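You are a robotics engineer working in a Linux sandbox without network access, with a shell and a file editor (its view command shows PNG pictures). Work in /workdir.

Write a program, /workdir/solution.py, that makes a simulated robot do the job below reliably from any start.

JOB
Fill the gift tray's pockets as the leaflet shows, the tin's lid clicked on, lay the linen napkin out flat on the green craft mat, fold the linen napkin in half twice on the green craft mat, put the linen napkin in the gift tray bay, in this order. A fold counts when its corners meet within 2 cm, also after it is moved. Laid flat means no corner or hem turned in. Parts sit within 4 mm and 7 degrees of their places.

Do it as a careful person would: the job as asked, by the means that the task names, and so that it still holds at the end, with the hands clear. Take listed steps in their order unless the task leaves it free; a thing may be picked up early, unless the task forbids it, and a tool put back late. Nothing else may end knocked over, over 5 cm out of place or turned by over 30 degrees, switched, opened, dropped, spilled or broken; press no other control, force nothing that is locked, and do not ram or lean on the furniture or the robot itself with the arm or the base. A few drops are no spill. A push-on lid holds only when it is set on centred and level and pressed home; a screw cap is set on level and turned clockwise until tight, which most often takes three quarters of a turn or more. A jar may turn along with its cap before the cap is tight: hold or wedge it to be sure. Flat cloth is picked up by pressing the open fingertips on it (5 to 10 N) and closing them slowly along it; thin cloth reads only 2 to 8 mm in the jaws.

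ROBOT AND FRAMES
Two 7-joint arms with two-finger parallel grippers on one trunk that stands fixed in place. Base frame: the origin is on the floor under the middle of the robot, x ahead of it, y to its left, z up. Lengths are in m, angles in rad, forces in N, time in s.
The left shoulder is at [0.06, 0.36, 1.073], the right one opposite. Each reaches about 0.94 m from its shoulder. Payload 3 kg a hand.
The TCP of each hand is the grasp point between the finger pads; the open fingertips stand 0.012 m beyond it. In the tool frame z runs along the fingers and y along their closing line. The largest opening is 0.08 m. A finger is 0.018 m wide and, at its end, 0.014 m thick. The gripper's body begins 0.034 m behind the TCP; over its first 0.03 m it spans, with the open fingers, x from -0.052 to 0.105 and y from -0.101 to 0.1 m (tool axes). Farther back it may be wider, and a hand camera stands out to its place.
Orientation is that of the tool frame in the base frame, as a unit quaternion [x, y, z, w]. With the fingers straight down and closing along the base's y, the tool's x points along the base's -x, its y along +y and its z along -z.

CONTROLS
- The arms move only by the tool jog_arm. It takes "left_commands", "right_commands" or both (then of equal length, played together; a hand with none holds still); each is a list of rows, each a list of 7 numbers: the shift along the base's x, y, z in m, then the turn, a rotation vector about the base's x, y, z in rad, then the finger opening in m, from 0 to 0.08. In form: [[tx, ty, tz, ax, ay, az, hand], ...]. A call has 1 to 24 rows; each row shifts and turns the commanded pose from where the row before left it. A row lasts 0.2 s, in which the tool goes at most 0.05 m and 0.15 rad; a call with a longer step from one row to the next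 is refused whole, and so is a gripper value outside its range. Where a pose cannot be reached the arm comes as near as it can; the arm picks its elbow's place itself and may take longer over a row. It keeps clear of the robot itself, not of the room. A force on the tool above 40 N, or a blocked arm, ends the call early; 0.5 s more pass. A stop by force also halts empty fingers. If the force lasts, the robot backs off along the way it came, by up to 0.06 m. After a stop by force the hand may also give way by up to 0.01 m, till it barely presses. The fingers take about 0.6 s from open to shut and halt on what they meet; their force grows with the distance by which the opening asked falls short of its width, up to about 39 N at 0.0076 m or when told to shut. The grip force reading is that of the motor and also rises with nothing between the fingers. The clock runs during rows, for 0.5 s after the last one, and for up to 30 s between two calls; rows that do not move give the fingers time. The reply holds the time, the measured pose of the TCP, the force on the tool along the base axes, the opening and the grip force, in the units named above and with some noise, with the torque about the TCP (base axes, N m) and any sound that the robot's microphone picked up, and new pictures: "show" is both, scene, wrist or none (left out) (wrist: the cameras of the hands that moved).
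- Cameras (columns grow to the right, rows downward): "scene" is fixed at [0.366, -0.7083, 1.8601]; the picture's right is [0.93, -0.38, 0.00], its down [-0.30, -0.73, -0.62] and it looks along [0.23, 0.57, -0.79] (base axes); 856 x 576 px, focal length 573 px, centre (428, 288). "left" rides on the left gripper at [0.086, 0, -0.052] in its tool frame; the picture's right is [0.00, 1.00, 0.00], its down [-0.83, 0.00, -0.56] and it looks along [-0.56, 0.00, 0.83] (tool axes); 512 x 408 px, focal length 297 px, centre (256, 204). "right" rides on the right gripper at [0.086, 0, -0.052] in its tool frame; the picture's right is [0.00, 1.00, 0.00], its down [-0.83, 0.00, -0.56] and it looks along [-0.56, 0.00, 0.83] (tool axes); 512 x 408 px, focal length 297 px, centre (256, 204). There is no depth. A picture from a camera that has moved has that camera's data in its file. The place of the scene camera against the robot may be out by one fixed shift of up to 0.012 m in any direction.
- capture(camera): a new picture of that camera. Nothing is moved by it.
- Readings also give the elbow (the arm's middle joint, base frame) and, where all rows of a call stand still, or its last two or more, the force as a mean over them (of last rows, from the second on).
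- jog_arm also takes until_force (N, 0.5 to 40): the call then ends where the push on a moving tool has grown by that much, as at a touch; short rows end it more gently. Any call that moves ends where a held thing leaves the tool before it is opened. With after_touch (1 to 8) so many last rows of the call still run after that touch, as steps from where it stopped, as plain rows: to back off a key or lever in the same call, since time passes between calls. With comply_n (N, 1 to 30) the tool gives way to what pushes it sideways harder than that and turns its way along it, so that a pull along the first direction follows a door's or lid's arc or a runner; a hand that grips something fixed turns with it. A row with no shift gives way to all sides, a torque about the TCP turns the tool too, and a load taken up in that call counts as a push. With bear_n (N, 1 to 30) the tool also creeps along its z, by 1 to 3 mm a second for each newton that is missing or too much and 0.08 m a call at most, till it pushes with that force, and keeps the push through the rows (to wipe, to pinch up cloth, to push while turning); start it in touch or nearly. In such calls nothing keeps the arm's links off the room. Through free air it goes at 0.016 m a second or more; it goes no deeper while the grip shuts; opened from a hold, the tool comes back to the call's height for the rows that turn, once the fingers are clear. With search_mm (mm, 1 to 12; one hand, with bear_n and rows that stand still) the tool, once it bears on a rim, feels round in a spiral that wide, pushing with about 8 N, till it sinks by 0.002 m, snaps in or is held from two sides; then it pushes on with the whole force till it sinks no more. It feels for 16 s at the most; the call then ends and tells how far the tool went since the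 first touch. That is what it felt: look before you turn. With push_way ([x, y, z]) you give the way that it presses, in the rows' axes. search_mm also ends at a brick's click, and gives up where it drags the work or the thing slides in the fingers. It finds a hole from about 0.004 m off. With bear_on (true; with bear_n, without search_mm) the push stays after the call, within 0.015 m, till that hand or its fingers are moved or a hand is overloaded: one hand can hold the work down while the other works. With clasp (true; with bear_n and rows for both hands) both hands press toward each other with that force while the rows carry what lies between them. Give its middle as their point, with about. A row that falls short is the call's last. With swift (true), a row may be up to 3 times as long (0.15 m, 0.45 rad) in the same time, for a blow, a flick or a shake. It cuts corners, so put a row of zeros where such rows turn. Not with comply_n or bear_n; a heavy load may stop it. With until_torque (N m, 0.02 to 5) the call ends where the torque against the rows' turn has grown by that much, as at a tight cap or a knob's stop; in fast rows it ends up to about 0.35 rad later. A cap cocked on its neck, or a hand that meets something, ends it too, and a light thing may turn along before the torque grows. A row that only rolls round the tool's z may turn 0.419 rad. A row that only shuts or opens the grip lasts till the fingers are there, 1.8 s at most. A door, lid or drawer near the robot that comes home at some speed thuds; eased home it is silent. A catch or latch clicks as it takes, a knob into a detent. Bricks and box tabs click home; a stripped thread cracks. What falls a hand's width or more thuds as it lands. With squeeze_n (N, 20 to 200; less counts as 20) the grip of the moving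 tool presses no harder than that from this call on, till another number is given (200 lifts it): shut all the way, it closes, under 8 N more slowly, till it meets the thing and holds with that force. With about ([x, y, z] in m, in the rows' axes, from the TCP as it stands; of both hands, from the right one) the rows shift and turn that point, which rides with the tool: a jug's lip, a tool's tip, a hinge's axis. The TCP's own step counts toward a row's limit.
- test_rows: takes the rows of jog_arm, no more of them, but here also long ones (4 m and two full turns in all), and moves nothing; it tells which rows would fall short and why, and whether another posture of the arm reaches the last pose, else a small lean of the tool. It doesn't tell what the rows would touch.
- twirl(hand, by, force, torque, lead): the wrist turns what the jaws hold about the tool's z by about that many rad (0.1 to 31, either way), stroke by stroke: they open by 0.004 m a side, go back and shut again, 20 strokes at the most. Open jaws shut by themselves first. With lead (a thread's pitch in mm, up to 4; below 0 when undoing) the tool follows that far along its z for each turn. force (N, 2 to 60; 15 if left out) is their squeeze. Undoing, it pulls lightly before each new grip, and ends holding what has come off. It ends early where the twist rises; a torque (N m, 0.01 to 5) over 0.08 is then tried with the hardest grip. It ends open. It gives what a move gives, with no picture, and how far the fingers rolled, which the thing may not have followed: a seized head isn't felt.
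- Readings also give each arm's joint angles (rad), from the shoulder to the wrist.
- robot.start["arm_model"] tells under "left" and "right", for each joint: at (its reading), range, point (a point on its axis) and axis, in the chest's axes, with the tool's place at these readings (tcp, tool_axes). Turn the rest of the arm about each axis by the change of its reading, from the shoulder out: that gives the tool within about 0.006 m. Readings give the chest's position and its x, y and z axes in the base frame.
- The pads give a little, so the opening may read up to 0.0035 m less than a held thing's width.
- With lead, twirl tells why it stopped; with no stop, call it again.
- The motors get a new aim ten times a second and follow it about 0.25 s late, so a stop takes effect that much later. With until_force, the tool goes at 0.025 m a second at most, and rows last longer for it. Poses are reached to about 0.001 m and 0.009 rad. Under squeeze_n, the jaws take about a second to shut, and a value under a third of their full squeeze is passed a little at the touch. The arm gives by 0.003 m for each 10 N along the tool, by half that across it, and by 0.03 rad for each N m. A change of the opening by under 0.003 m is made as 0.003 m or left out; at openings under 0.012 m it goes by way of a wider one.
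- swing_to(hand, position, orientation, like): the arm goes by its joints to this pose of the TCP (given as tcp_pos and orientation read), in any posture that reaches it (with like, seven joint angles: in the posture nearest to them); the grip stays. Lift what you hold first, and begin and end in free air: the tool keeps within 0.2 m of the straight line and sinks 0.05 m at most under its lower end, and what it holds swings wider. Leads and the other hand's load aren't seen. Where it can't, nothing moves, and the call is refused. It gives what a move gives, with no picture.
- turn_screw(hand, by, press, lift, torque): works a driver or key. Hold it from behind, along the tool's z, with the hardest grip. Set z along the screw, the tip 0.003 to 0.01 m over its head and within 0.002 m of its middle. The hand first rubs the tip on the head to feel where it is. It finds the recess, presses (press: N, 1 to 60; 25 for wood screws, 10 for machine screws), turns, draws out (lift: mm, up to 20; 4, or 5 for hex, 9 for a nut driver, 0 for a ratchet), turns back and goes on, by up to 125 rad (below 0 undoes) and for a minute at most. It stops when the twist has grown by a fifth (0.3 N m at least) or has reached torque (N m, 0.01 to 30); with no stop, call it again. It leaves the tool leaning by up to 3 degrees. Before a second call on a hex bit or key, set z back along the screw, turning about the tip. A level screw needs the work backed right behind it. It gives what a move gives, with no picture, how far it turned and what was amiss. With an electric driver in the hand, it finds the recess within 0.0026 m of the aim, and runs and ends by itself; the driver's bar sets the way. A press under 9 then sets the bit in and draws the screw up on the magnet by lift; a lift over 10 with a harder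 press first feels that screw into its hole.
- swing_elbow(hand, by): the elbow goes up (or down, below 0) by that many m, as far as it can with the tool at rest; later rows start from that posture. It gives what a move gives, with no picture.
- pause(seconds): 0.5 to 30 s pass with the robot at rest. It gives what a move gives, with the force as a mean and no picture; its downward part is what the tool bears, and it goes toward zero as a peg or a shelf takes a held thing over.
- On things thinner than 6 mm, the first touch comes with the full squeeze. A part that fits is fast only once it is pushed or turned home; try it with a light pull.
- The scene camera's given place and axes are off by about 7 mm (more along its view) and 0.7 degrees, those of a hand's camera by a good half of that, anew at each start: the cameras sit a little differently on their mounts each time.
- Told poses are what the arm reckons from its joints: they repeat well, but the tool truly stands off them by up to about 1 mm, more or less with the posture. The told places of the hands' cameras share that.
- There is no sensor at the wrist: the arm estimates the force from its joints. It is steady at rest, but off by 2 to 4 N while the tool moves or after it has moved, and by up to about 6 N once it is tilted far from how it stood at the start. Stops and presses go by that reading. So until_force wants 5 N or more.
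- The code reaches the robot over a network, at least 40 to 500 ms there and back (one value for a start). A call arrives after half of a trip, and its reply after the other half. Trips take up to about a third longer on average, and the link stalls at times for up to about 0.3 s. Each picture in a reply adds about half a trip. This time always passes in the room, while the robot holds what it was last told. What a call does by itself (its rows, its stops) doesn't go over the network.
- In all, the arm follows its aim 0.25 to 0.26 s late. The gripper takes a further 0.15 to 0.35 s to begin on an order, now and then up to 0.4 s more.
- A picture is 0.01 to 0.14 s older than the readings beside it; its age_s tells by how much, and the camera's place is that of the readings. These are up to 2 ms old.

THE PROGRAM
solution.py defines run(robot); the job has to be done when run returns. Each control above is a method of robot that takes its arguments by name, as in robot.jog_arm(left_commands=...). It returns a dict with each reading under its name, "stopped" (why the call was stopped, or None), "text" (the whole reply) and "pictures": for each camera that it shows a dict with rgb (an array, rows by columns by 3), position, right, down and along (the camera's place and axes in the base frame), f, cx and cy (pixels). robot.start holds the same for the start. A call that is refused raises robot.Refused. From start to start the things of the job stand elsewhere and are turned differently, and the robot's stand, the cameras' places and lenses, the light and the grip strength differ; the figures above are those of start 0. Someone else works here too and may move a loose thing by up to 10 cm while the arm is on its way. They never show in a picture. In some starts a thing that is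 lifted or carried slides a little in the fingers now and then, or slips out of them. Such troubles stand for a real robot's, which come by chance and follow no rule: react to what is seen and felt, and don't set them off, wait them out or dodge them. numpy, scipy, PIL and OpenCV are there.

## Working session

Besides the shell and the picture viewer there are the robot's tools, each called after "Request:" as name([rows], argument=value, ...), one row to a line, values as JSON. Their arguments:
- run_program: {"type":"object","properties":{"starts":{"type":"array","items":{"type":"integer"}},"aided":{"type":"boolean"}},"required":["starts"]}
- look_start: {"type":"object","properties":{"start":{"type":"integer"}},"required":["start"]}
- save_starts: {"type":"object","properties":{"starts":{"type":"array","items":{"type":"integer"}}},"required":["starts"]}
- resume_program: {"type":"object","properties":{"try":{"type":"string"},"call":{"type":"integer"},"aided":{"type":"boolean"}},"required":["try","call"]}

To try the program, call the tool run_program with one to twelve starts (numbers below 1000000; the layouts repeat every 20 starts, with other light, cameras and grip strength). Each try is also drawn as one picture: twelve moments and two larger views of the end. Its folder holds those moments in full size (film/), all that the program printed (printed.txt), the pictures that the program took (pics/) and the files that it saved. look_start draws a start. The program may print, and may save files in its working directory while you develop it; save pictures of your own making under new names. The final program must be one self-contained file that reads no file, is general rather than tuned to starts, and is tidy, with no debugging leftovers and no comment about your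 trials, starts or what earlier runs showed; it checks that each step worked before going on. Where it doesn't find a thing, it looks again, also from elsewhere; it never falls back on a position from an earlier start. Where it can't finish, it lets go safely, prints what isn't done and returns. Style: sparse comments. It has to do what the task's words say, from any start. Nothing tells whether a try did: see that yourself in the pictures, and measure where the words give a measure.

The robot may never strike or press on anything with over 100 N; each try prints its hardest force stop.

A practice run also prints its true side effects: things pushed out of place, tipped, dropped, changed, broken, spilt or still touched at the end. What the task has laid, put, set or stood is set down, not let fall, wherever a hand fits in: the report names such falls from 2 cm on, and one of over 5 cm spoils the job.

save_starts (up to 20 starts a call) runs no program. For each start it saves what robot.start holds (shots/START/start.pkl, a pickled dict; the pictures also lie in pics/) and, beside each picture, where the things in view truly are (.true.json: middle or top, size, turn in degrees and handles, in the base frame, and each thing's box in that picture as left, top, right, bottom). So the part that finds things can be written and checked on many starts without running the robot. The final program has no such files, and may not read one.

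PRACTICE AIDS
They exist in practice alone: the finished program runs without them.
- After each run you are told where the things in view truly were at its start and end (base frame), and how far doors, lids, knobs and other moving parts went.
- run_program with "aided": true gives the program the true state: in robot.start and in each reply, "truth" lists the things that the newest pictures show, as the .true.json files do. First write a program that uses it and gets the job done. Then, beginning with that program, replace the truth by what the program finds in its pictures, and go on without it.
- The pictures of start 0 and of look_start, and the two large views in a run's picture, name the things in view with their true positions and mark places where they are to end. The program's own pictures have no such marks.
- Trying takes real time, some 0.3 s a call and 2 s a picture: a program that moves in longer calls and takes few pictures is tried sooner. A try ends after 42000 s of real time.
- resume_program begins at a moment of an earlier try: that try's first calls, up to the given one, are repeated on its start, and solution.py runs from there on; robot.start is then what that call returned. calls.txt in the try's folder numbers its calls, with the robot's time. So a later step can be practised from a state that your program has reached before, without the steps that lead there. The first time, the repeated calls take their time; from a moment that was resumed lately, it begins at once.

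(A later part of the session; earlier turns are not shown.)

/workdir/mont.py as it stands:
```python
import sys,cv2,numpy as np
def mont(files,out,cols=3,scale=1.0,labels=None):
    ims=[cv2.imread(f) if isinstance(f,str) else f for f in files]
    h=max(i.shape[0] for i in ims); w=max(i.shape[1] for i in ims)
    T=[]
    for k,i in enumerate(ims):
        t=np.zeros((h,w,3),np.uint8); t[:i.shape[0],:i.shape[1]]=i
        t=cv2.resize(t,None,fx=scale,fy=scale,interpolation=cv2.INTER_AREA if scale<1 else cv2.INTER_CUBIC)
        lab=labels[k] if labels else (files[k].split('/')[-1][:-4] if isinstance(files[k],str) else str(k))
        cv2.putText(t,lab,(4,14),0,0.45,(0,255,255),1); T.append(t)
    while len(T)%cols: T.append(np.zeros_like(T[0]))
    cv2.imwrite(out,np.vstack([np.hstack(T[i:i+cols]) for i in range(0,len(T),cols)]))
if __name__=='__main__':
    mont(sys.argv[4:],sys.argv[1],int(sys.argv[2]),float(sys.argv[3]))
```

```bash
cd /workdir; cat src/see_cloth.py; cat src/dbg.py; cat tools.py
```

```text
# ---------------------------------------------------------------- seeing the mat and the napkin

MAT = 0.742
SIDE = 0.335


def redness(rgb):
    light = np.log(cv2.GaussianBlur(rgb.astype(np.float32), (0, 0), 0.8) + 4)
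    return light[..., 0] - light[..., 1]


def grown(mask, by):
    return cv2.dilate(mask.astype(np.uint8), cv2.getStructuringElement(cv2.MORPH_ELLIPSE, (2 * by + 1,) * 2)) > 0


def biggest(mask, weight=None):
    labels, count = ndimage.label(mask)
    if not count:
        return mask
    return labels == 1 + np.argmax(ndimage.sum(mask if weight is None else weight, labels, range(1, count + 1)))


def hidden(view):
    """Pixels behind the hand's own fingers or at the picture's border."""
    mask = np.ones(view.size[::-1], np.uint8)
    mask[3:-3, 3:-3] = 0
    axes = np.array([[0, 1, 0], [-0.829, 0, -0.559], [-0.559, 0, 0.829]])
    for side in (-1, 1):
        box = np.array([[x, side * (view.opening / 2 + y), z] for x in (-0.013, 0.013) for y, z in
                        ((-0.002, 0.014), (0.018, 0.014), (-0.002, -0.034), (0.036, -0.034))])
        q = (box - CAMERA_AT) @ axes.T
        pixels = q[:, :2] / q[:, 2:] * view.f + view.centre
        cv2.fillConvexPoly(mask, cv2.convexHull(np.int32(pixels)), 1)
    return mask > 0


class Frame:
    """A level rectangle: local x points away from the robot, local y to its left."""

    def __init__(self, centre, yaw, half):
        self.centre, self.yaw, self.half = np.asarray(centre, float), yaw, np.asarray(half, float)
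        self.axes = np.array([heading(yaw), across(heading(yaw))])

    def local(self, xy):
        return (np.asarray(xy, float)[..., :2] - self.centre) @ self.axes.T

    def world(self, xy):
        return self.centre + np.asarray(xy, float) @ self.axes

    def holds(self, xy, margin=0.0):
        return np.all(np.abs(self.local(xy)) <= self.half - margin, axis=-1)


def enclosing(points):
    """The smallest Frame round the points."""
    yaw = wrap(np.radians(cv2.minAreaRect(np.float32(points) * 1000)[2]), np.pi / 2)
    turned = Frame((0, 0), yaw, (0, 0))
    low, high = turned.local(points).min(0), turned.local(points).max(0)
    return Frame(turned.world((low + high) / 2), yaw, (high - low) / 2)


def green_area(views):
    chart = Chart((0.7, 0.3), np.array([0.55, 0.75]), 0.003)
    green = sum(chart.draw(v, np.float32((redness(v.rgb) < -0.17) & (v.rgb[..., 1] > 0.97 * v.rgb[..., 2])), MAT) for v in views)
    green = biggest(ndimage.binary_opening(green > 0.5, iterations=2))
    return enclosing(chart.xy[green]) if green.sum() > 1000 else None


def napkin_pixels(view, mat):
    red = redness(view.rgb)
    sure = ndimage.binary_opening(red > 0.56, iterations=1)
    if sure.sum() < 150:
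        return None
    level = np.median(red[biggest(sure)])
    sure = ndimage.binary_opening(red > level - 0.17, iterations=1)
    grid = np.stack(np.meshgrid(np.arange(view.size[0]), np.arange(view.size[1])), -1)
    over_mat = mat.holds(view.on_plane(grid, MAT), 0.012)
    mask = sure | (over_mat & (red > level - 0.55)) | (grown(sure, 2) & (red > level - 0.28))
    return ndimage.binary_fill_holes(biggest(mask, sure))


class Corner:
    """A tip of an outline with the directions and straight lengths of its two edges."""

    def __init__(self, tip, edges, lengths, blunt):
        self.tip, self.edges, self.lengths, self.blunt = tip, edges, lengths, blunt
        self.angle = np.degrees(np.arccos(np.clip(edges[0] @ edges[1], -1, 1)))
        self.inward = unit(edges[0] + edges[1])
        self.doubt = (abs(self.angle - 90) / 14) ** 2 + (blunt / 0.006) ** 2 + (0.03 / min(lengths)) ** 2

    def edge_toward(self, xy):
        return int(self.edges[1] @ (xy - self.tip) > self.edges[0] @ (xy - self.tip))


class Outline:
    """The napkin's outline on a level plane, in steps of 2 mm."""
    STEP = 0.002

    def __init__(self, view, mask, z):
        contour = max(cv2.findContours(cv2.resize(mask.astype(np.uint8), None, fx=2, fy=2, interpolation=cv2.INTER_NEAREST),
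                                       cv2.RETR_EXTERNAL, cv2.CHAIN_APPROX_NONE)[0], key=len)[:, 0]
        cut = grown(hidden(view), 2)[contour[:, 1] // 2, contour[:, 0] // 2]
        pixels = ndimage.gaussian_filter1d((contour - 0.5) / 2, 2.0, axis=0, mode="wrap")
        points = view.on_plane(pixels, z)[:, :2]
        away = norm(points - view.pos[:2], axis=1)
        points = view.pos[:2] + (points - view.pos[:2]) * np.minimum(1, 0.9 / away)[:, None]
        path = np.r_[0, np.cumsum(norm(np.diff(points, axis=0), axis=1))]
        marks = np.arange(0, path[-1], self.STEP)
        self.points = np.stack([np.interp(marks, path, points[:, i]) for i in (0, 1)], 1)
        self.seen = np.interp(marks, path, 1.0 * (cut | (away > 0.9))) < 0.01
        moments = cv2.moments(np.float32(self.points * 1000))
        self.area = moments["m00"] / 1e6
        self.centre = np.array([moments["m10"], moments["m01"]]) / max(moments["m00"], 1) / 1000
        self.corners = self.find_corners()

    def covers(self, xy):
        """Distance inside the outline."""
        return cv2.pointPolygonTest(np.float32(self.points * 1000), tuple(float(c) * 1000 for c in xy[:2]), True) / 1000

    def edge(self, start, way):
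        """A line through the outline that leaves this index: point, direction, straight length."""
        run = (start + way * np.arange(3, min(190, len(self.points) // 2))) % len(self.points)
        points, n = self.points[run], 10
        for _ in range(4):
            middle = points[:min(n, 30)].mean(0)
            along = np.linalg.svd(points[:min(n, 30)] - middle)[2][0]
            along = along * np.sign(along @ (middle - self.points[start]) or 1)
            off = np.abs((points - middle) @ across(along)) > 0.002 + 0.06 * self.STEP * np.arange(len(run))
            n = max(int(np.argmax(np.r_[off | ~self.seen[run], True])), 4)
        return middle, along, (n + 3) * self.STEP

    def find_corners(self):
        p, corners = self.points, []
        if len(p) < 60:
            return corners
        back, ahead = np.roll(p, 9, 0) - p, np.roll(p, -9, 0) - p
        turn = np.sign(np.sum(p[:, 0] * np.roll(p[:, 1], -1) - p[:, 1] * np.roll(p[:, 0], -1)))
        angle = np.arctan2(turn * (ahead[:, 0] * back[:, 1] - ahead[:, 1] * back[:, 0]), np.sum(back * ahead, 1)) % (2 * np.pi)
        clear = ndimage.minimum_filter1d(self.seen, 9, mode="wrap")
        for i in np.flatnonzero((angle == ndimage.minimum_filter1d(angle, 15, mode="wrap")) & (angle < 2.4) & clear):
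            (p0, e0, l0), (p1, e1, l1) = self.edge(i, -1), self.edge(i, 1)
            if abs(e0 @ e1) < 0.95:
                tip = p0 + e0 * np.linalg.solve(np.array([e0, -e1]).T, p1 - p0)[0]
                blunt = norm(p - tip, axis=1).min()
                corners.append(Corner(tip if blunt < 0.008 else p[i], (e0, e1), (l0, l1), blunt))
        return corners

    def quadrangle(self):
        """The four corners of a roughly rectangular outline: near right, far right, far left, near left."""
        box = enclosing(self.points)
        local, lines = box.local(self.points), []
        for axis, side in ((1, -1), (0, 1), (1, 1), (0, -1)):
            points = self.points[(np.abs(local[:, 1 - axis]) < 0.85 * box.half[1 - axis]) & (side * local[:, axis] > box.half[axis] - 0.035)]
            if len(points) < 20:
                return None
            vx, vy, x, y = cv2.fitLine(np.float32(points * 1000), cv2.DIST_L1, 0, 0.01, 0.001).ravel()
            lines.append(np.cross([x / 1000, y / 1000, 1], [vx, vy, 0]))
        crossings = np.cross(np.roll(lines, 1, 0), lines)
        return crossings[:, :2] / crossings[:, 2:]


# ---------------------------------------------------------------- development only
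import time, json, traceback
np.set_printoptions(precision=4, suppress=True, linewidth=200)
_T0 = time.time()
_LOG = open('log.txt', 'w')
_PICS = open('pics.jsonl', 'w')
TRUTH = {}
TAG = ['']
def log(*a):
    print(*a, file=_LOG); _LOG.flush()
def tag(s):
    TAG[0] = s; log('##', s)
def _truth(reply):
    for t in reply.get('truth', []) or []:
        TRUTH[t['name']] = t
def dbg_init(rig):
    _truth(rig.robot.start); rig.ncall = 0
    if 'left_tcp_pos' not in rig.state:
        rig.call('pause', seconds=0.5)
    for h in HANDS:
        rig.grip[h] = 0.0 if rig.state[h + '_finger_force'] > 3 else min(OPEN, rig.width(h))
def dbg_call(rig, control, arguments, reply):
    rig.ncall += 1
    _truth(reply)
    for c, p in (reply.get('pictures') or {}).items():
        n = [t for t in reply.get('truth', []) or [] if t['name'] == 'linen napkin']
        print(json.dumps(dict(call=rig.ncall, cam=c, tag=TAG[0], truth=reply.get('truth'), mount=list(rig.mount.get(c, np.zeros(6))),
              state={k: v for k, v in rig.state.items() if k.startswith(c + '_')})), file=_PICS); _PICS.flush()
        log(f'{rig.ncall} pic {c}', *([n[0]['own_corners'], n[0]['lies_open'], n[0]['top_z']] if n else []))
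    if 't' in reply:
        hs = [h for h in HANDS if h + '_commands' in arguments or arguments.get('hand') == h] or HANDS
        opts = {k: v for k, v in arguments.items() if not k.endswith('_commands')}
        extra = [l for l in reply['text'].splitlines() if not l.startswith(('t:', 'left_', 'right_', 'chest', 'left joints allow', 'right joints allow'))]
        log(f"{rig.ncall} t{reply['t']:.1f} w{time.time() - _T0:.0f} {control[:3]}", opts or '',
            *[f"{h[0].upper()} {reply[h + '_tcp_pos']} F{reply[h + '_contact_force']} g{reply[h + '_grip_width']} {reply[h + '_finger_force']}N q{[round(x, 2) for x in reply[h + '_joint angles']]}" for h in hs], *extra)
def own(rig=None):
    return np.array(TRUTH['linen napkin']['own_corners'])
KEYS={0: [0.5045, 0.2239, 1.0019, 0.4455, -0.7401, 1.0078], 1: [0.4825, 0.0552, 1.001, 0.4407, -0.2865, 1.0281], 2: [0.5672, 0.1374, 1.0884, 0.4096, -0.3438, 1.0205], 3: [0.5424, 0.433, 1.0233, 0.4055, -0.0625, 1.0859], 4: [0.6522, 0.1412, 1.0043, 0.4503, -0.3028, 1.0163], 5: [0.5143, 0.1981, 1.0829, 0.4838, -0.2006, 1.0265], 6: [0.608, 0.1616, 1.0622, 0.5004, -0.2942, 0.9942], 7: [0.4968, 0.1637, 1.0355, 0.5921, -0.22, 1.0062], 8: [0.6512, 0.2378, 1.0629, 0.5819, -0.2793, 0.9965], 9: [0.6437, 0.1803, 1.0487, 0.4988, -0.2137, 0.9944], 10: [0.4718, 0.2329, 0.9857, 0.5518, -0.1617, 1.0091], 11: [0.4782, 0.2186, 1.0223, 0.5694, -0.2033, 0.9887], 12: [0.5613, 0.2581, 1.0586, 0.5896, -0.2763, 1.0504], 13: [0.5546, 0.3562, 0.9852, 0.6297, -0.1465, 0.9944], 14: [0.568, 0.2035, 1.0897, 0.6045, -0.2814, 0.995], 15: [0.6053, 0.1941, 1.0828, 0.4809, -0.2229, 1.0728], 16: [0.6344, 0.2862, 1.0479, 0.4961, -0.2771, 1.0092], 17: [0.5786, 0.2273, 1.0855, 0.5713, -0.245, 1.069], 18: [0.602, 0.3055, 1.054, 0.5494, -0.2562, 1.0914], 19: [0.4819, 0.0565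, 1.0174, 0.5727, -0.3296, 1.0744]}
def which(robot):
    v = np.array(robot.start['left_tcp_pos'] + robot.start['right_tcp_pos'])
    return min(KEYS, key=lambda k: np.abs(v - KEYS[k]).sum())
import json,glob,os,sys,pickle,cv2,numpy as np
from mont import mont
np.set_printoptions(precision=4,suppress=True,linewidth=200)
def loadpic(png):
    p=json.load(open(png[:-4]+'.json')); p['rgb']=cv2.imread(png)[:,:,::-1].copy(); p['file']=png; return p
def pics(run):
    files=sorted([f for f in glob.glob(run+'/pics/*.png') if not os.path.basename(f).startswith('000_')],key=lambda f:int(os.path.basename(f).split('_')[0]))
    meta=[json.loads(l) for l in open(run+'/pics.jsonl')] if os.path.exists(run+'/pics.jsonl') else []
    files=files[len(files)-len(meta):] if meta else files
    return [dict(m,file=f) for f,m in zip(files,meta)]
def load(mods):
    g={}
    src=''.join(open(f'/workdir/src/{m}.py').read() for m in mods)
    g.update(log=lambda *a:None,tag=lambda s:None,dump=lambda *a,**k:None)
    exec(compile(src,'src','exec'),g); return g
def sheet(runs,tags,out,cols=None,scale=0.5,cams=('left','right')):
    F=[];L=[]
    for r in runs:
        for p in pics(r):
            if p['cam'] in cams and (tags is None or any(p['tag']==t or (t.endswith('*') and p['tag'].startswith(t[:-1])) for t in tags)):
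                F.append(p['file']);L.append(f"{r.split('start')[-1]} {p['tag']} #{p['call']}{p['cam'][0]}")
    mont(F,out,cols or 6,scale,L)
if __name__=='__main__':
    runs=sorted(sum([glob.glob('runs/'+x) for x in sys.argv[1].split(',')],[]),key=lambda r:(r.split('_')[0],int(''.join(c for c in r.split('start')[-1].split('_')[0] if c.isdigit()) or 0)))
    sheet(runs,None if sys.argv[2]=='all' else sys.argv[2].split(','),'v/a.png',int(sys.argv[3]),float(sys.argv[4]))
```

```bash
cd /workdir; cat src/cloth.py
```

```text
# ---------------------------------------------------------------- handling the napkin

TOUCH = MAT + TIPS
BITE = 0.06
LAP = 0.010
INSET = 0.007
SQUARE = np.pi / 2


def stance(hand, xy, yaw, floor=MAT, lean=0.0):
    """The pose that presses both fingertips down at xy, or None where it is out of reach."""
    for lean in sorted(np.radians(np.arange(-31, 23)), key=lambda a: abs(a - lean)):
        ahead = TIPS * np.sin(lean) - 0.007 * np.clip(lean / 0.1, -1, 1)
        pos = at(xy - ahead * heading(yaw), floor - 0.0007 + TIPS * np.cos(lean) + 0.007 * abs(np.sin(lean)))
        if 0.26 < stretch(hand, pos, upright(yaw, lean)) < 0.694:
            return pos, upright(yaw, lean), lean
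    return None


class Pinch:
    """Where and how a hand pinches; slide is the way it goes while it shuts."""

    def __init__(self, hand, xy, yaw, opening, slide=(0, 0), floor=MAT, lean=0.0):
        self.hand, self.xy, self.yaw, self.opening = hand, np.asarray(xy, float), yaw, opening
        self.slide = np.asarray(slide, float)
        self.pose = stance(hand, self.xy, yaw, floor, lean)

    def footprint(self):
        reach = self.opening / 2 + 0.014
        return Frame(self.xy, self.yaw, (0, 0)).world([[x, y] for x in (-0.009, 0.009) for y in (-reach, 0, reach)])


def hem_pinch(hand, tip, along, inward, bite, turn=0.0, lean=0.0):
    """One fingertip draws the corner along the hem to the other; the camera is outside where the wrist allows."""
    inward = across(along) * np.sign(across(along) @ inward)
    xy = tip + along * (LAP + bite / 2) + inward * INSET
    yaw = easy_yaw(hand, xy, bearing(inward), 2 * np.pi, turn)
    if min(wrist_room(hand, xy, yaw), wrist_room(hand, xy, yaw + turn)) < 0.3:
        yaw, lean = easy_yaw(hand, xy, yaw, np.pi, turn), -lean
    return Pinch(hand, xy, yaw, bite, along * 0.45 * bite, lean=lean)


def end_pinch(hand, shape, tip, bite):
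    """Closes from an end of any shape toward the cloth behind it."""
    along = unit(shape.points[norm(shape.points - tip, axis=1) < 0.09].mean(0) - tip)
    xy = tip + along * (LAP + bite / 2)
    return Pinch(hand, xy, easy_yaw(hand, xy, bearing(along) + SQUARE, turn=0.7), bite, along * 0.3 * bite)


class Hold:
    """Cloth held taut between the hands; its angle is the bearing from the right hand to the left one."""

    def __init__(self, rig, width=None, squared=True, lean=0.0):
        span = (rig.pos("left") - rig.pos("right"))[:2]
        self.angle, self.width, self.lean = bearing(span), width or norm(span), lean
        self.yaws = {h: rig.yaw(h) - self.angle for h in HANDS}
        if squared:
            self.yaws = {h: yaw - wrap(yaw, np.pi) for h, yaw in self.yaws.items()}

    def places(self, xy, angle, width=None):
        half = (width or self.width) / 2 * heading(angle)
        return {h: xy + (half if h == "left" else -half) for h in self.yaws}

    def station(self, xy, heights, angle, width=None):
        station = {}
        for (hand, place), z in zip(self.places(xy, angle, width).items(), np.broadcast_to(heights, 2)):
            station[hand] = at(place, z), reaching(hand, at(place, z), upright(angle + self.yaws[hand], self.lean))
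        return station

    def within_reach(self, xy, z, angle):
        for _ in range(30):
            place = self.places(xy, angle).get("right")
            if place is None or in_reach("right", at(place, z)):
                break
            xy = xy - 0.01 * heading(radial("right", place))
        return xy


class Napkin:
    """The work on the napkin."""

    def __init__(self, rig, tray):
        self.rig, self.tray, self.mat, self.place = rig, tray, None, None
        self.bite, self.missed = V["bite"], []

    # ------------------------------------------------------------ looking

    def view_from(self, xy, height, hand="left"):
        rig, xy, lean = self.rig, np.asarray(xy, float), np.radians(-20)
        yaw = float(np.clip(radial(hand, xy), -0.3, 0.3)) if hand == "left" else radial(hand, xy)
        pos = viewpoint(at(xy - heading(yaw) * height * 0.15, MAT + height), yaw, lean)
        while stretch(hand, pos, upright(yaw, lean)) > 0.68:
            pos, lean = pos - at(heading(radial(hand, pos)) * 0.015, 0), lean + 0.03
        rig.travel(*rig.route(hand, pos, yaw, lean, OPEN))
        return rig.look(hand)

    def find_mat(self, views):
        """Finds the mat and on it the napkin's place, whose origin is the corner that both arms reach."""
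        mat = green_area(views)
        for _ in range(4):
            views = views + [self.view_from(np.array([0.6, 0.4]) if mat is None else mat.centre - [0.02, 0], 0.58)]
            found = green_area(views[-1:])
            mat = found if found is not None and found.half.min() > 0.255 else green_area(views)
            if mat is not None and mat.half.min() > 0.255:
                self.mat, self.place = mat, Frame(mat.world(0.012 - mat.half), mat.yaw, (0, 0))
                while norm(self.place.world([0, SIDE]) - SHOULDER["left"][:2]) < 0.32:
                    self.place.centre = self.place.world([0.005, 0])
                log("mat", mat.centre, mat.yaw, mat.half, "origin", self.place.centre)  #DBG
                return
        raise Trouble("the mat was not found")

    def outline(self, view, z=MAT + 0.002):
        mask = napkin_pixels(view, self.mat)
        shape = None if mask is None else Outline(view, mask, z)
        if shape is not None:  #DBG
            log("outline", round(shape.area / SIDE ** 2, 3), [(c.tip.round(3).tolist(), int(c.angle), np.round(c.lengths, 2).tolist(), round(float(c.doubt), 1)) for c in shape.corners if c.doubt < 6])  #DBG
        return shape

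    def survey(self, xy, height=0.44):
        for guess, above in ((xy, height), (self.mat.centre, 0.56), (self.tray.world([0.2, 0.06]), 0.5), (self.tray.centre, 0.5)):
            shape = self.outline(self.view_from(guess, above))
            if shape is not None and (shape.seen.mean() < 0.98 or norm(shape.centre - guess) > 0.12):
                shape = self.outline(self.view_from(shape.centre, height + 0.03))
            if shape is not None and shape.area > 0.004:
                return shape
        raise Trouble("the napkin was not found")

    def peek(self, xy):
        """The right hand looks at an end that trails near xy."""
        self.move(*self.rig.route("right", at(xy, TOUCH + 0.15), radial("right", xy), None, OPEN))
        return self.seen(self.rig.look("right"))

    def seen(self, view):
        shape = self.outline(view)
        if shape is None:
            raise Trouble("the napkin was not seen")
        return shape

    # ------------------------------------------------------------ moves

    def move(self, *stations, **options):
        stopped = self.rig.travel(*stations, **options)
        if stopped:
            raise Trouble(f"a move ended early: {stopped}")

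    def park(self):
        rig = self.rig
        pos = rig.pos("right")
        rig.travel({"right": (at(pos, max(pos[2], 0.88)),)}, *rig.route("right", at([0.40, self.tray.centre[1] - 0.3], 1.0), 0.3, 0.0))

    def fits(self, pinch):
        feet = pinch.footprint()
        return bool(pinch.pose and not self.tray.holds(feet, -0.006).any() and self.tray.local(pinch.xy)[1] > 0.03
                    and self.mat.local(feet)[:, 0].min() > -self.mat.half[0] - 0.025)

    def set_down(self, poses):
        """Lowers fingertips on to cloth; many layers may stop them early."""
        self.move({h: (pose[0] + UP * 0.014, pose[1]) for h, pose in poses.items()} | {"pace": 0.03}, {"rows": 1})
        self.rig.settle(*poses)
        for _ in range(2):
            if not self.rig.travel({h: pose[:2] for h, pose in poses.items()} | {"pace": 0.004}):
                break

    def pinch(self, *pinches, above=0.05):
        rig = self.rig
        if any(p.pose is None for p in pinches):
            raise Trouble("the napkin is out of reach")
        for p in pinches:
            self.move(*rig.route(p.hand, p.pose[0] + UP * above, p.yaw, p.pose[2], p.opening))
        self.set_down({p.hand: p.pose for p in pinches})
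        openings = [*np.arange(pinches[0].opening - 0.007, 0.012, -0.007), 0.0, 0.0]
        rig.play({p.hand: [[*(p.slide / len(openings)), 0, 0, 0, 0.02 * (-1) ** i, o] for i, o in enumerate(openings)] for p in pinches})
        rig.grip.update({p.hand: 0.0 for p in pinches})
        rig.travel({p.hand: (rig.pos(p.hand) + UP * 0.03,) for p in pinches} | {"pace": 0.015})
        if V.get("peep"):  #DBG
            [rig.look(p.hand) for p in pinches]  #DBG
        self.missed += [p.xy for p in pinches if not self.holds(p.hand)]
        self.check(*(p.hand for p in pinches))

    def holds(self, hand):
        return self.rig.grip[hand] < 0.01 and self.rig.width(hand) >= 0.0011

    def check(self, *hands):
        for hand in hands:
            if not self.holds(hand):
                raise Trouble(f"the {hand} hand holds no cloth")

    def drop(self, *hands):
        rig = self.rig
        rig.travel({h: (None, None, 0.04) for h in hands} | {"rows": 4}, {h: (rig.pos(h) + UP * 0.07,) for h in hands})

    def abandon(self):
        """Sets down on the mat whatever the hands still hold."""
        rig = self.rig
        for hand in ("right", "left"):
            pos = rig.pos(hand)
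            if self.holds(hand):
                xy = pos[:2] if hand == "right" else self.mat.world(np.clip(self.mat.local(pos), 0.1 - self.mat.half, self.mat.half - 0.1))
                rig.travel(*rig.route(hand, at(xy, pos[2]), rig.yaw(hand)))
                rig.travel(*rig.route(hand, at(xy, min(pos[2], TOUCH + 0.04)), rig.yaw(hand)), pace=0.03)
            self.drop(hand)
            if hand == "right":
                self.park()

    def glide(self, hold, xy, z, angle):
        """Carries the hold gently, rising first."""
        now = np.array([self.rig.pos(h) for h in hold.yaws])
        span = now[0] - now[-1]
        start = np.r_[now.mean(0)[:2], hold.angle, norm(span[:2]), now[0, 2], now[-1, 2]]
        way = np.r_[xy, angle, hold.width, z, z] - start
        n = 4 + int(max(norm(way[:2]) + abs(way[2]) * hold.width / 2, abs(way[2]) * 0.35, abs(way[4])) / 0.03)
        stations = []
        for t in np.arange(1, n + 1) / n:
            s = start + way * np.repeat([0.5 - 0.5 * np.cos(np.pi * t), np.sin(SQUARE * t)], (4, 2))
            stations.append(hold.station(s[:2], s[4:], s[2], s[3]))
        self.move(*stations, {"rows": 3})
        self.rig.settle(*hold.yaws)
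        hold.angle = angle
        self.check(*hold.yaws)

    def draw(self, hold, origin, way, angle, path):
        """Lifts the cloth clear, then draws it along a path of distances from the origin and heights."""
        path = [(hold.within_reach(origin + way * d, TOUCH + z, angle), TOUCH + z, angle) for d, z in path]
        self.glide(hold, *path[0])
        if V.get("peep"):  #DBG
            self.rig.look("left")  #DBG
        self.move(*(hold.station(*p) for p in path[1:]), pace=V.get("pace", 0.035))
        self.check(*hold.yaws)

    def stances(self, hold, xy, angle, floor=MAT, shift=(0, 0)):
        """Poses for setting a hold down that stay in reach over a shift away from the robot."""
        poses = {h: stance(h, place + shift, angle + hold.yaws[h], floor, hold.lean) for h, place in hold.places(xy, angle).items()}
        return None if None in poses.values() else {h: (pose[0] - at(shift, 0), *pose[1:]) for h, pose in poses.items()}

    def spread(self, poses, shift, opening):
        """Sets the pinches down and opens them on the cloth, which smooths their pleats out again."""
        rig = self.rig
        if poses is None:
            raise Trouble("the napkin cannot be set down here")
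        self.set_down(poses)
        openings = [*np.linspace(0.014, opening, 8), opening]
        rig.play({h: [[*(np.asarray(shift) / len(openings)), 0, 0, 0, 0, o] for o in openings] for h in poses})
        rig.grip.update(dict.fromkeys(poses, opening))
        rig.travel({h: (rig.pos(h) + UP * 0.02,) for h in poses} | {"pace": 0.01}, {h: (rig.pos(h) + UP * 0.1,) for h in poses})

    # ------------------------------------------------------------ laying it out

    def lay(self, hold, hem, way):
        """Draws the napkin out behind the held hem, whose middle ends at hem."""
        hang, angle = SIDE - self.bite - LAP, self.mat.yaw + SQUARE
        end = hem - way * (SIDE - hang)
        self.draw(hold, end, way, angle, [(-hang - 0.085, hang + 0.04), (-hang - 0.02, hang - 0.035), (-0.16, 0.125), (-0.035, 0.03), (0, 0.014)])
        shift = way * (self.bite / 2 + V["over"])
        poses = self.stances(hold, end, angle, MAT, shift * (way[0] > 0))
        if poses and poses["right"][2] < 0.3:
            self.spread(poses, shift, self.bite)
        else:
            self.drop(*HANDS)

    def lay_inward(self, hold):
        self.lay(hold, self.place.world([0, SIDE / 2]), -heading(self.mat.yaw))

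    def lay_outward(self, hold):
        self.lay(hold, self.place.world([SIDE + 0.02, SIDE / 2]), heading(self.mat.yaw))

    def clean_hem(self, shape):
        """Pinches for two neighbouring corners, and whether the cloth lies ahead of them."""
        options = []
        for a, b in itertools.permutations(shape.corners, 2):
            line, length = unit(b.tip - a.tip), norm(b.tip - a.tip)
            turn = wrap(self.mat.yaw + SQUARE - bearing(line))
            if not (-1.1 < turn < 0.8 and SIDE - 0.06 < length < SIDE + 0.02):
                continue
            ea, eb = a.edge_toward(b.tip), b.edge_toward(a.tip)
            ahead = a.inward @ across(line) < 0
            pinches = [hem_pinch(h, c.tip, c.edges[1 - e], c.inward, self.bite, turn) for h, c, e in (("left", b, eb), ("right", a, ea))]
            crooked = np.arccos(np.clip([a.edges[ea] @ line, b.edges[eb] @ -line], -1, 1)).max()
            doubt = a.doubt + b.doubt + ((SIDE - length) / 0.025) ** 2 + (crooked / 0.35) ** 2
            log("pair", a.tip, b.tip, round(length, 3), round(float(doubt), 1), ahead, list(map(self.fits, pinches)))  #DBG
            if doubt < 8 and ahead == (b.inward @ across(line) < 0) and all(map(self.fits, pinches)):
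                options.append((doubt + 0.8 * (not ahead), pinches, ahead))
        return min(options, key=lambda o: o[0])[1:] if options else None

    def best(self, options):
        """The pinch with the lowest score that fits and has not just failed."""
        options = [(score + 3 * sum(norm(p.xy - xy) < 0.02 for xy in self.missed), p) for score, p in options if self.fits(p)]
        if not options:
            raise Trouble("no end of the napkin can be pinched")
        return min(options, key=lambda o: o[0])[1]

    def loose_end(self, shape):
        """A pinch for the left hand at what looks most like a corner."""
        options = [(4 - norm(tip - shape.centre) / 0.04, end_pinch("left", shape, tip + 0.01 * unit(shape.centre - tip), 0.06)) for tip in shape.points[::5]]
        for c in shape.corners:
            for e in (0, 1):
                score = min(c.doubt, 5) - norm(c.tip - shape.centre) / 0.04 - min(c.lengths[e], 0.08) / 0.1
                options.append((score, hem_pinch("left", c.tip, c.edges[e], c.inward, self.bite)))
        return self.best(options)

    def trail(self, yaw):
        """The left hand draws the cloth over the mat, so that its lowest corner trails toward the right arm."""
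        rig, way = self.rig, heading(self.mat.yaw + np.radians(68))
        aims = [self.place.world(np.array([0.10, 0.08]) * t) for t in np.arange(1, -0.5, -0.1)]
        aim = next((a for a in aims if norm(a - SHOULDER["right"][:2]) < 0.71), aims[-1])
        poses = [at(aim + way * d, TOUCH + z) for d, z in ((-0.13, 0.47), (0.33, 0.09), (0.38, 0.08))]
        self.move({"left": (at(rig.pos("left"), TOUCH + 0.2),)}, *rig.route("left", poses[0], yaw), {"rows": 4})
        self.check("left")
        self.move(*({"left": (p, reaching("left", p, upright(yaw)))} for p in poses[1:]), pace=0.04)
        self.check("left")
        return aim, way

    def first_corner(self, pinch):
        """The right hand takes the corner that trails behind the left hand's pinch."""
        rig = self.rig
        tag("P")  #DBG
        self.pinch(pinch, above=0.08)
        aim, way = self.trail(float(np.clip(rig.yaw("left") if V["twist"] == 0 else np.radians(V["twist"]), -2.6, 0.7)))
        for bite in (self.bite, 0.075):
            tag("A")  #DBG
            held, shape = rig.pos("left")[:2], self.peek(aim + 0.02 * way)
            points = shape.points[shape.seen & (norm(shape.points - aim, axis=1) < 0.3)]
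            if not len(points):
                break
            hang = norm(points - held, axis=1).max()
            log("hang", hang)  #DBG
            options = [(3 + (hang - norm(tip - held)) / 0.015, end_pinch("right", shape, tip, bite)) for tip in points[::3] if norm(tip - held) > hang - 0.03]
            for c in shape.corners:
                for e in (0, 1):
                    score = c.doubt + max(hang - norm(c.tip - held), 0) / 0.025 + 0.5 * (across(c.inward) @ c.edges[e] < 0) + (c.lengths[e] < 0.05)
                    options.append((score, hem_pinch("right", c.tip, c.edges[e], c.inward, bite, 0.7)))
            try:
                return self.pinch(self.best(o for o in options if o[0] < 6))
            except Trouble:
                log("A MISS"); print("a", end="")  #DBG
                self.drop("right")
        raise Trouble("no corner came free")

    def second_corner(self):
        """Both hands draw the cloth toward the robot; the left one changes to the corner that trails."""
        rig, hold = self.rig, Hold(self.rig, squared=False)
        tag("S3")  #DBG
        hold.width -= 0.008
        end = self.place.world([0.01, 0.03 + hold.width / 2])
        self.draw(hold, end, -heading(self.mat.yaw), self.mat.yaw + SQUARE, [(-0.38, 0.33), (-0.31, 0.25), (-0.16, 0.13), (-0.035, 0.04), (0, 0.025)])
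        self.drop("left")
        for bite in (self.bite, 0.075):
            tag("D")  #DBG
            held, shape = rig.pos("right")[:2], self.seen(self.view_from(self.place.world([0.22, 0.24]), 0.36))
            options = []
            for c in shape.corners:
                depth, away = self.place.local(c.tip)[0], norm(c.tip - held)
                if depth > 0.12 and 0.22 < away < 0.36:
                    edge = c.edges[1 - c.edge_toward(held)]
                    grip = hem_pinch("left", c.tip, edge, c.inward, bite, 0.8) if c.doubt < 4 else end_pinch("left", shape, c.tip, bite)
                    options.append((min(c.doubt, 4) + abs(away - 0.32) / 0.025 - depth / 0.06, grip))
            try:
                return self.pinch(self.best(options))
            except Trouble:
                log("D MISS"); print("d", end="")  #DBG
                self.drop("left")
        raise Trouble("no second corner came free")

    def is_flat(self, shape):
        quad = shape.quadrangle()
        if quad is None:
            return False
        sides = norm(quad - np.roll(quad, 1, 0), axis=1)
        dent = max(abs(cv2.pointPolygonTest(np.float32(quad * 1000), tuple(map(float, p * 1000)), True)) for p in shape.points) / 1000
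        log("flat?", sides, dent, shape.area / SIDE ** 2)  #DBG
        return sides.min() > SIDE - 0.018 and dent < 0.012 and shape.area > 0.93 * SIDE ** 2 and self.mat.holds(quad, -0.015).all()

    def flatten(self, guess):
        rig, lays = self.rig, 0
        for _ in range(V["rounds"]):
            tag("o")  #DBG
            shape = self.survey(guess)
            status()  #DBG
            if self.is_flat(shape):
                return shape
            hem, guess = self.clean_hem(shape) if lays < 3 else None, self.place.world([0.17, 0.19])
            try:
                if hem:
                    tag("L" if hem[1] else "R"); print(TAG[0], end="")  #DBG
                    lays += 1
                    self.pinch(*hem[0])
                    (self.lay_inward if hem[1] else self.lay_outward)(Hold(rig, SIDE - 2 * INSET + V["taut"]))
                else:
                    print("G", end="")  #DBG
                    lays = 0
                    self.first_corner(self.loose_end(shape))
                    self.second_corner()
                    tag("S4")  #DBG
                    self.lay_outward(Hold(rig, float(np.clip(norm(rig.pos("left") - rig.pos("right")), 0.27, SIDE - 2 * INSET))))
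                self.missed = []
                self.park()
            except Trouble as trouble:
                log("TROUBLE", trouble); print("!" + TAG[0], end=" ")  #DBG
                self.abandon()
        raise Trouble("the napkin could not be laid flat")

    # ------------------------------------------------------------ folding

    def take_end(self, right, left, into, lean=0.0):
        """Pinches two corners along the edges that lead into the cloth."""
        line = unit(left - right)
        self.pinch(hem_pinch("left", left, into, -line, self.bite, lean=lean), hem_pinch("right", right, into, line, self.bite, lean=lean))
        return Hold(self.rig, norm(left - right) - 2 * INSET + V["taut"], lean=lean)

    def lower_end(self, hold, hem, way, width):
        """Where the end that lies below the hands has its corners."""
        found = {}
        for hand, side in zip(HANDS, (1, -1)):
            guess = hem + across(way) * side * width / 2
            shape = self.outline(self.rig.look(hand if hand in hold.yaws else "left"))
            tips = [c.tip for c in (shape.corners if shape else []) if c.doubt < 6 and c.inward @ way > 0.2 and norm(c.tip - guess) < 0.06]
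            found[hand] = min(tips, key=lambda tip: norm(tip - guess)) if tips else None
            log("lower", hand, guess, found[hand])  #DBG
        return found

    def double(self, hold, hem, angle, width, floor, taken):
        """Lays the free half down from hem on, then brings the held end back on to it."""
        way, hang = -across(heading(angle)), SIDE - taken
        half = hang - SIDE / 2
        self.draw(hold, hem, way, angle, [(-0.05, hang + 0.04), (0.02, hang - 0.04), (0.15, half + 0.03), (0.23, half - 0.02), (0.18, half + 0.005),
                                          (SIDE / 4 + taken / 2 + 0.01, half * 0.85), (taken + 0.03, 0.06)])
        ends = self.lower_end(hold, hem, way, width)
        offsets = [ends[h] - across(way) * side * width / 2 for h, side in zip(HANDS, (1, -1)) if ends[h] is not None]
        if len(offsets) == 2:
            angle = angle + wrap(bearing(ends["left"] - ends["right"]) - angle)
        hem, way = np.mean(offsets, axis=0) if offsets else hem, -across(heading(angle))
        log("hem", hem, angle)  #DBG
        end = hem + way * (taken + V["short"])
        self.move(hold.station(end + way * 0.015, TOUCH + 0.03, angle), hold.station(end, TOUCH + 0.018, angle), pace=0.02)
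        return self.stances(hold, end, angle, floor), way
```

```bash
cd /workdir; cat src/x10.py; cat src/x9.py; cat mock.py; cat lg.sh; nproc; free -g
```

```text
V = {}
VAR = {}
for i, k in enumerate([5, 12, 7, 6, 1, 2, 19, 9, 14, 4, 11, 0]):
    VAR[k] = dict(rounds=6, peep=1, bite=[0.06, 0.05][(i // 6) % 2], twist=[0, -70, -115][i % 3], over=0.004, taut=0.0, short=0.0,
                  f2='two' if k in (1, 2, 19, 6, 4) else 'one', t=['crease', 'open', 'across'][(i + i // 3) % 3])
def status():
    print(TRUTH['linen napkin']['lies_open'], end=' ')
def gaps():
    c = own(); print(np.int32(sorted([1000 * norm(c[i] - c[j]) for i in range(4) for j in range(i)])).tolist(), end=' ')
class One(Hold):
    def __init__(self, rig, angle):
        self.angle, self.width, self.lean, self.yaws = angle, 0.0, 0.0, {'left': rig.yaw('left') - angle}
def sides(shape, toward):
    """right and left corner of the side that faces toward, and the way into the cloth"""
    q = shape.quadrangle()
    if q is None: raise Trouble('no quad')
    log('quad', q.round(3).tolist())
    i = max(range(4), key=lambda i: unit((q[i] + q[i - 1]) / 2 - q.mean(0)) @ toward)
    return q[i], q[i - 1], -across(unit(q[i - 1] - q[i]))
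def fold1(nap, shape):
    tag('F1'); r, l, into = sides(shape, -heading(nap.mat.yaw))
    hold = nap.take_end(r, l, into); angle = nap.mat.yaw + np.radians(65)
    dx = next((d for d in (0.06, 0.04, 0.02) if norm(nap.place.world([d + 0.16, 0.045]) - SHOULDER['right'][:2]) < 0.76), 0.0)
    hem = nap.place.world([dx, 0.075]) + heading(angle) * SIDE / 2; nap.dx = dx
    poses, way = nap.double(hold, hem, angle, SIDE, MAT + 0.002, nap.bite + LAP)
    nap.spread(poses, -way * (nap.bite / 2 + 0.002), nap.bite)
    nap.park(); tag('o1'); shape = nap.survey(hem + way * 0.08, 0.42); print('F1', end=' '); gaps()
    return shape, angle
def fold2(nap, shape, angle):
    rig = nap.rig; tag('F2'); r, l, into = sides(shape, -heading(angle)); width = norm(l - r)
    angle = nap.mat.yaw + np.radians(100); hem = nap.place.world([0.05, 0.14])
    if V['f2'] == 'two':
        hold = nap.take_end(r, l, into, np.arcsin((0.258 - width + 2 * INSET) / 0.38))
        poses, way = nap.double(hold, hem, angle, width, MAT + 0.005, nap.bite + LAP)
        nap.spread(poses, -way * (nap.bite / 2 + 0.002), nap.bite)
    else:
        nap.pinch(Pinch('left', (r + l) / 2 + into * 0.008, bearing(into), 0.078))
        poses, way = nap.double(One(rig, bearing(l - r)), hem, angle, width, MAT + 0.005, 0.008)
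        nap.spread(poses, (0, 0), OPEN)
    nap.park(); tag('o2'); shape = nap.survey(hem + way * 0.08, 0.3); print('F2', V['f2'], end=' '); gaps()
    return shape, way
def stow(nap, shape, way):
    rig = nap.rig; tag('T'); bay = nap.tray.world([0, 0.04]); sign = 1 if V['t'] == 'open' else -1
    r, l, into = sides(shape, -way * sign); mid = (r + l) / 2; way = -sign * heading(nap.mat.yaw)
    if V['t'] == 'across':
        nap.pinch(Pinch('left', mid + into * 0.012, bearing(-into) - SQUARE, 0.05, floor=MAT + 0.001)); taken, opening = 0.02, 0.05
    else:
        nap.pinch(Pinch('left', mid + into * 0.012, bearing(into * sign), 0.078, floor=MAT + 0.003)); taken, opening = 0.012, OPEN
    hold = One(rig, bearing(into * sign) + SQUARE); hang = 0.16 - taken; end = bay + way * (0.08 - taken); angle = nap.mat.yaw + SQUARE
    nap.move({'left': (at(rig.pos('left'), TOUCH + hang + 0.06),)}, pace=0.03)
    nap.draw(hold, end, way, angle, [(-hang - 0.03, hang + 0.06), (-hang - 0.015, hang + 0.01), (-0.08, 0.08), (-0.02, 0.035), (0, 0.025)])
    nap.spread(nap.stances(hold, end, angle, 0.745 + 0.005), (0, 0), opening)
    tag('o3'); nap.survey(bay, 0.3); print('T', V['t'], end=' '); gaps()
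def run(robot):
    rig = Rig(robot); V.update(VAR[which(robot)]); log(V)
    try:
        rig.travel(*rig.route('right', [0.40, -0.3, 1.0], 0.3, 0.0))
        nap = Napkin(rig, Frame((0, 0), 0, (0.113, 0.152)))
        nap.find_mat([View(robot.start['pictures']['left'])])
        nap.tray.centre = np.array(TRUTH['green craft mat']['top'][:2]) + [-0.12, -0.48]
        shape = nap.flatten(nap.mat.world([0.09, -0.41]))
        stow(nap, *fold2(nap, *fold1(nap, shape)))
    except Trouble as e: log('TROUBLE', e); print(TAG[0], str(e)[:60])
    except Exception: log(traceback.format_exc()); print(traceback.format_exc()[-300:])
V = {}
def status(): pass
def trial(nap, name, opening=0.04, step=0.007, depth=0.0, bear=None, slide=0.4, inset=0.009, shots=False, across_hem=False):
    rig = nap.rig; tag(name)
    shape = nap.outline(nap.view_from(own()[0, :2], 0.25))
    c = min(shape.corners, key=lambda c: norm(c.tip - own()[0, :2])); k = int(np.argmax(c.lengths)); e = c.edges[k]
    inward = across(e) * np.sign(across(e) @ c.inward)
    xy = c.tip + e * (opening / 2 + 0.004) + inward * inset
    p = Pinch('left', xy, easy_yaw('left', xy, bearing(inward)), opening, e * slide * opening, floor=MAT - depth)
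    nap.move(*rig.route('left', p.pose[0] + UP * 0.05, p.yaw, p.pose[2], opening)); nap.set_down({'left': p.pose})
    opts = {'bear_n': bear} if bear else {}
    openings = [*np.arange(opening - step, 0.012, -step), 0.0, 0.0]
    rows = [[*(p.slide / len(openings)), 0, 0, 0, 0.02 * (-1) ** i, o] for i, o in enumerate(openings)]
    if bear: rows = [[0, 0, 0, 0, 0, 0, opening]] * 3 + rows
    if shots:
        rig.look('left')
        for i in range(0, len(rows), 2): rig.play({'left': rows[i:i + 2]}, **opts); rig.look('left')
    else:
        rig.play({'left': rows}, **opts); rig.look('left')
    rig.grip['left'] = 0.0; rig.aim['left'] = rig.pos('left'), rig.aim['left'][1]
    rig.go('left', rig.pos('left') + UP * 0.03, pace=0.015); rig.look('left')
    print(name, rig.width('left'), rig.state['left_finger_force'], end='; ')
    if rig.width('left') > 0.001:
        nap.set_down({'left': (p.pose[0] + at(p.slide, 0), p.pose[1])})
        rig.travel({'left': (p.pose[0], None, min(opening + 0.008, OPEN)), 'rows': 5}, {'left': (p.pose[0] + UP * 0.06,)})
        return True
    rig.go('left', rig.pos('left') + UP * 0.03)
def run(robot):
    rig = Rig(robot); nap = Napkin(rig, Frame((0.415, -0.08), 0, (0.113, 0.152))); nap.mat = Frame((0.535, 0.4), 0, (0.265, 0.29))
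    rig.look('left')
    trial(nap, 'base', shots=True)
    trial(nap, 'slow', step=0.003)
    trial(nap, 'noslide', slide=0)
    trial(nap, 'bear', bear=7, step=0.004)
    trial(nap, 'light', depth=-0.001)
    trial(nap, 'wide', opening=0.06)
    trial(nap, 'base2')
import sys,os,pickle,json,numpy as np,cv2
from scipy.spatial.transform import Rotation as Rot
class Mock:
    class Refused(Exception): pass
    def __init__(s,k,g):
        s.start=pickle.load(open(f'/workdir/shots/{k}/start.pkl','rb')); s.g=g
        T={}
        for c in('scene','left','right'):
            for t in json.load(open(f'/workdir/shots/{k}/pics/000_{c}.true.json'))['things']: T[t['name']]=t
        s.T=T; T['linen napkin']['lies_open']=1; s.start['truth']=list(T.values()); s.M=np.array(T['green craft mat']['top'][:2])
        s.st={k:v for k,v in s.start.items() if k not in('pictures','arm_model')}; s.st['text']=''
        s.yaw={h:0.0 for h in('left','right')}; s.shape=None
    def rep(s): return dict(s.st,pictures={},stopped=None)
    def jog_arm(s,**a):
        for h in('left','right'):
            rows=a.get(h+'_commands')
            if rows is None: continue
            assert 1<=len(rows)<=24
            for r in rows:
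                m=3 if a.get('swift') else 1
                assert np.linalg.norm(r[:3])<=0.05*m+1e-9 and np.linalg.norm(r[3:6])<=0.15*m+1e-9 and 0<=r[6]<=0.08,r
                p=np.array(s.st[h+'_tcp_pos'])+r[:3]; R=Rot.from_rotvec(r[3:6])*Rot.from_quat(s.st[h+'_orientation'])
                s.st[h+'_tcp_pos']=p.tolist(); s.st[h+'_orientation']=R.as_quat().tolist(); s.st[h+'_grip_width']=max(r[6],0.002)
                y=R.apply([0,1,0]); s.yaw[h]+=s.g['wrap'](np.arctan2(y[1],y[0])-np.pi/2-s.yaw[h])
                q=list(s.st[h+'_joint angles']); q[6]=(s.yaw[h]-s.g['radial'](h,p))*(1 if h=='left' else -1); s.st[h+'_joint angles']=q
                d=s.g['stretch'](h,p,R)
                if h=='right' and p[2]<0.78: s.last=p[:2]
                if not 0.24<d<0.705 or not -3.64<q[6]<2.07: print('  !',s.g['TAG'][0],h,p.round(3),round(d,3),round(q[6],2))
        W=[np.array(s.st[h+'_tcp_pos'])-0.19*Rot.from_quat(s.st[h+'_orientation']).apply([0,0,1]) for h in('left','right')]
        if np.linalg.norm(W[0]-W[1])<0.248: print('  ! wrists',s.g['TAG'][0],np.linalg.norm(W[0]-W[1]))
        s.st['t']+=0.5+0.2*len(rows or a.get('left_commands')); return s.rep()
    def pause(s,**a): return s.rep()
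    def capture(s,camera):
        R=Rot.from_quat(s.st[camera+'_orientation']); pos=np.array(s.st[camera+'_tcp_pos'])+R.apply([0.086,0,-0.052])
        p=dict(position=pos,right=R.apply([0,1,0]),down=R.apply([-0.829,0,-0.559]),along=R.apply([-0.559,0,0.829]),f=297.,cx=256,cy=204,rgb=np.zeros((408,512,3),np.uint8))
        v=s.g['View'](p); xy=v.on_plane(np.stack(np.meshgrid(np.arange(512),np.arange(408)),-1),0.743)[...,:2]
        im=p['rgb']; im[:]=(180,150,110); im[(np.abs(xy-s.M)<[0.265,0.29]).all(-1)]=(60,90,75)
        poly=s.shape(s); m=np.ones(xy.shape[:2],bool); c=poly.mean(0)
        for a,b in zip(poly,np.roll(poly,-1,0)):
            n=np.array([a[1]-b[1],b[0]-a[0]]); m&=((xy-a)@n)*((c-a)@n)>0
        im[m]=(140,68,48)
        return dict(s.rep(),pictures={camera:p})
def shape(s):
    t=s.g['TAG'][0]; nap=s.g['NAP'][0]; sq=np.array([[0,0],[1,0],[1,1],[0,1.]]); H=s.g['heading']
    def out(p): s.T['linen napkin']['own_corners']=np.c_[p,np.zeros(4)].tolist(); return p
    if t=='': return s.M+[0.02,-0.5]+sq*0.15
    W=nap.place.world
    if t=='o':
        s.n=s.g['ROUND'][0]
        if s.n==1: return s.M+[0.02,-0.5]+sq*0.15
        if s.n==2: return W([[0,0],[.335,0],[.335,.3],[.1,.3],[0,.2]])
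        if s.n==3: return W([[0.03,0.0],[.3,0.0],[.3,.335],[0.03,.335]])
        return out(W(sq*0.335))
    R=lambda a:np.array([H(a),H(a+np.pi/2)])
    if t=='A':
        return np.array(s.st['left_tcp_pos'][:2])-H(1.19)*0.36+sq@R(0.4)*0.15
    if t=='D':
        return np.array(s.st['right_tcp_pos'][:2])+H(0.7)*0.32+sq@R(0.7+np.pi/2)*0.2
    if t in('o1','F1') or t=='F2' and not s.g['NAP'][0].rig.grip['left']<0.01: return out(W([getattr(nap,'dx',0),0.075])+(sq*[0.167,0.335])@R(np.radians(-25)))
    if t in('o2','T','F2'): return out(W([0.05,0.14])+((sq-[0,0.5])*0.165)@R(np.radians(10)))
    if t=='o3': return s.M+[-0.2,-0.52]+sq*0.167
    return W(sq*0.335)
if __name__=='__main__':
    src=open('/workdir/solution.py').read(); os.chdir('/workdir/mockdir')
    for k in map(int,sys.argv[1:]):
        g={}; exec(compile(src,'solution','exec'),g); g['NAP']=[]; g['ROUND']=[0]; t0=g['tag']; g['tag']=lambda t,g=g,t0=t0:(t0(t),g['ROUND'].__setitem__(0,g['ROUND'][0]+(t=='o')))
        init=g['Napkin'].__init__
        def ini(self,*a,init=init,g=g): init(self,*a); g['NAP'].append(self)
        g['Napkin'].__init__=ini
        m=Mock(k,g); m.shape=shape; print('start',k); g['run'](m); print(' t',round(m.st['t']))
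#!/bin/bash
sed -E 's/ q\[[^]]*\]//g; s/\{.seconds.: 0.5\}//; s/stops so far: [0-9]+, the hardest at [0-9]+ N//; s/hand out of reach, approached as far as the arm can/OOR/; s/ w[0-9]+ jog//' "$@" | cut -c1-${W:-200}
2
               total        used        free      shared  buff/cache   available
Mem:               3           0           3           0           0           3
Swap:              0           0           0
```

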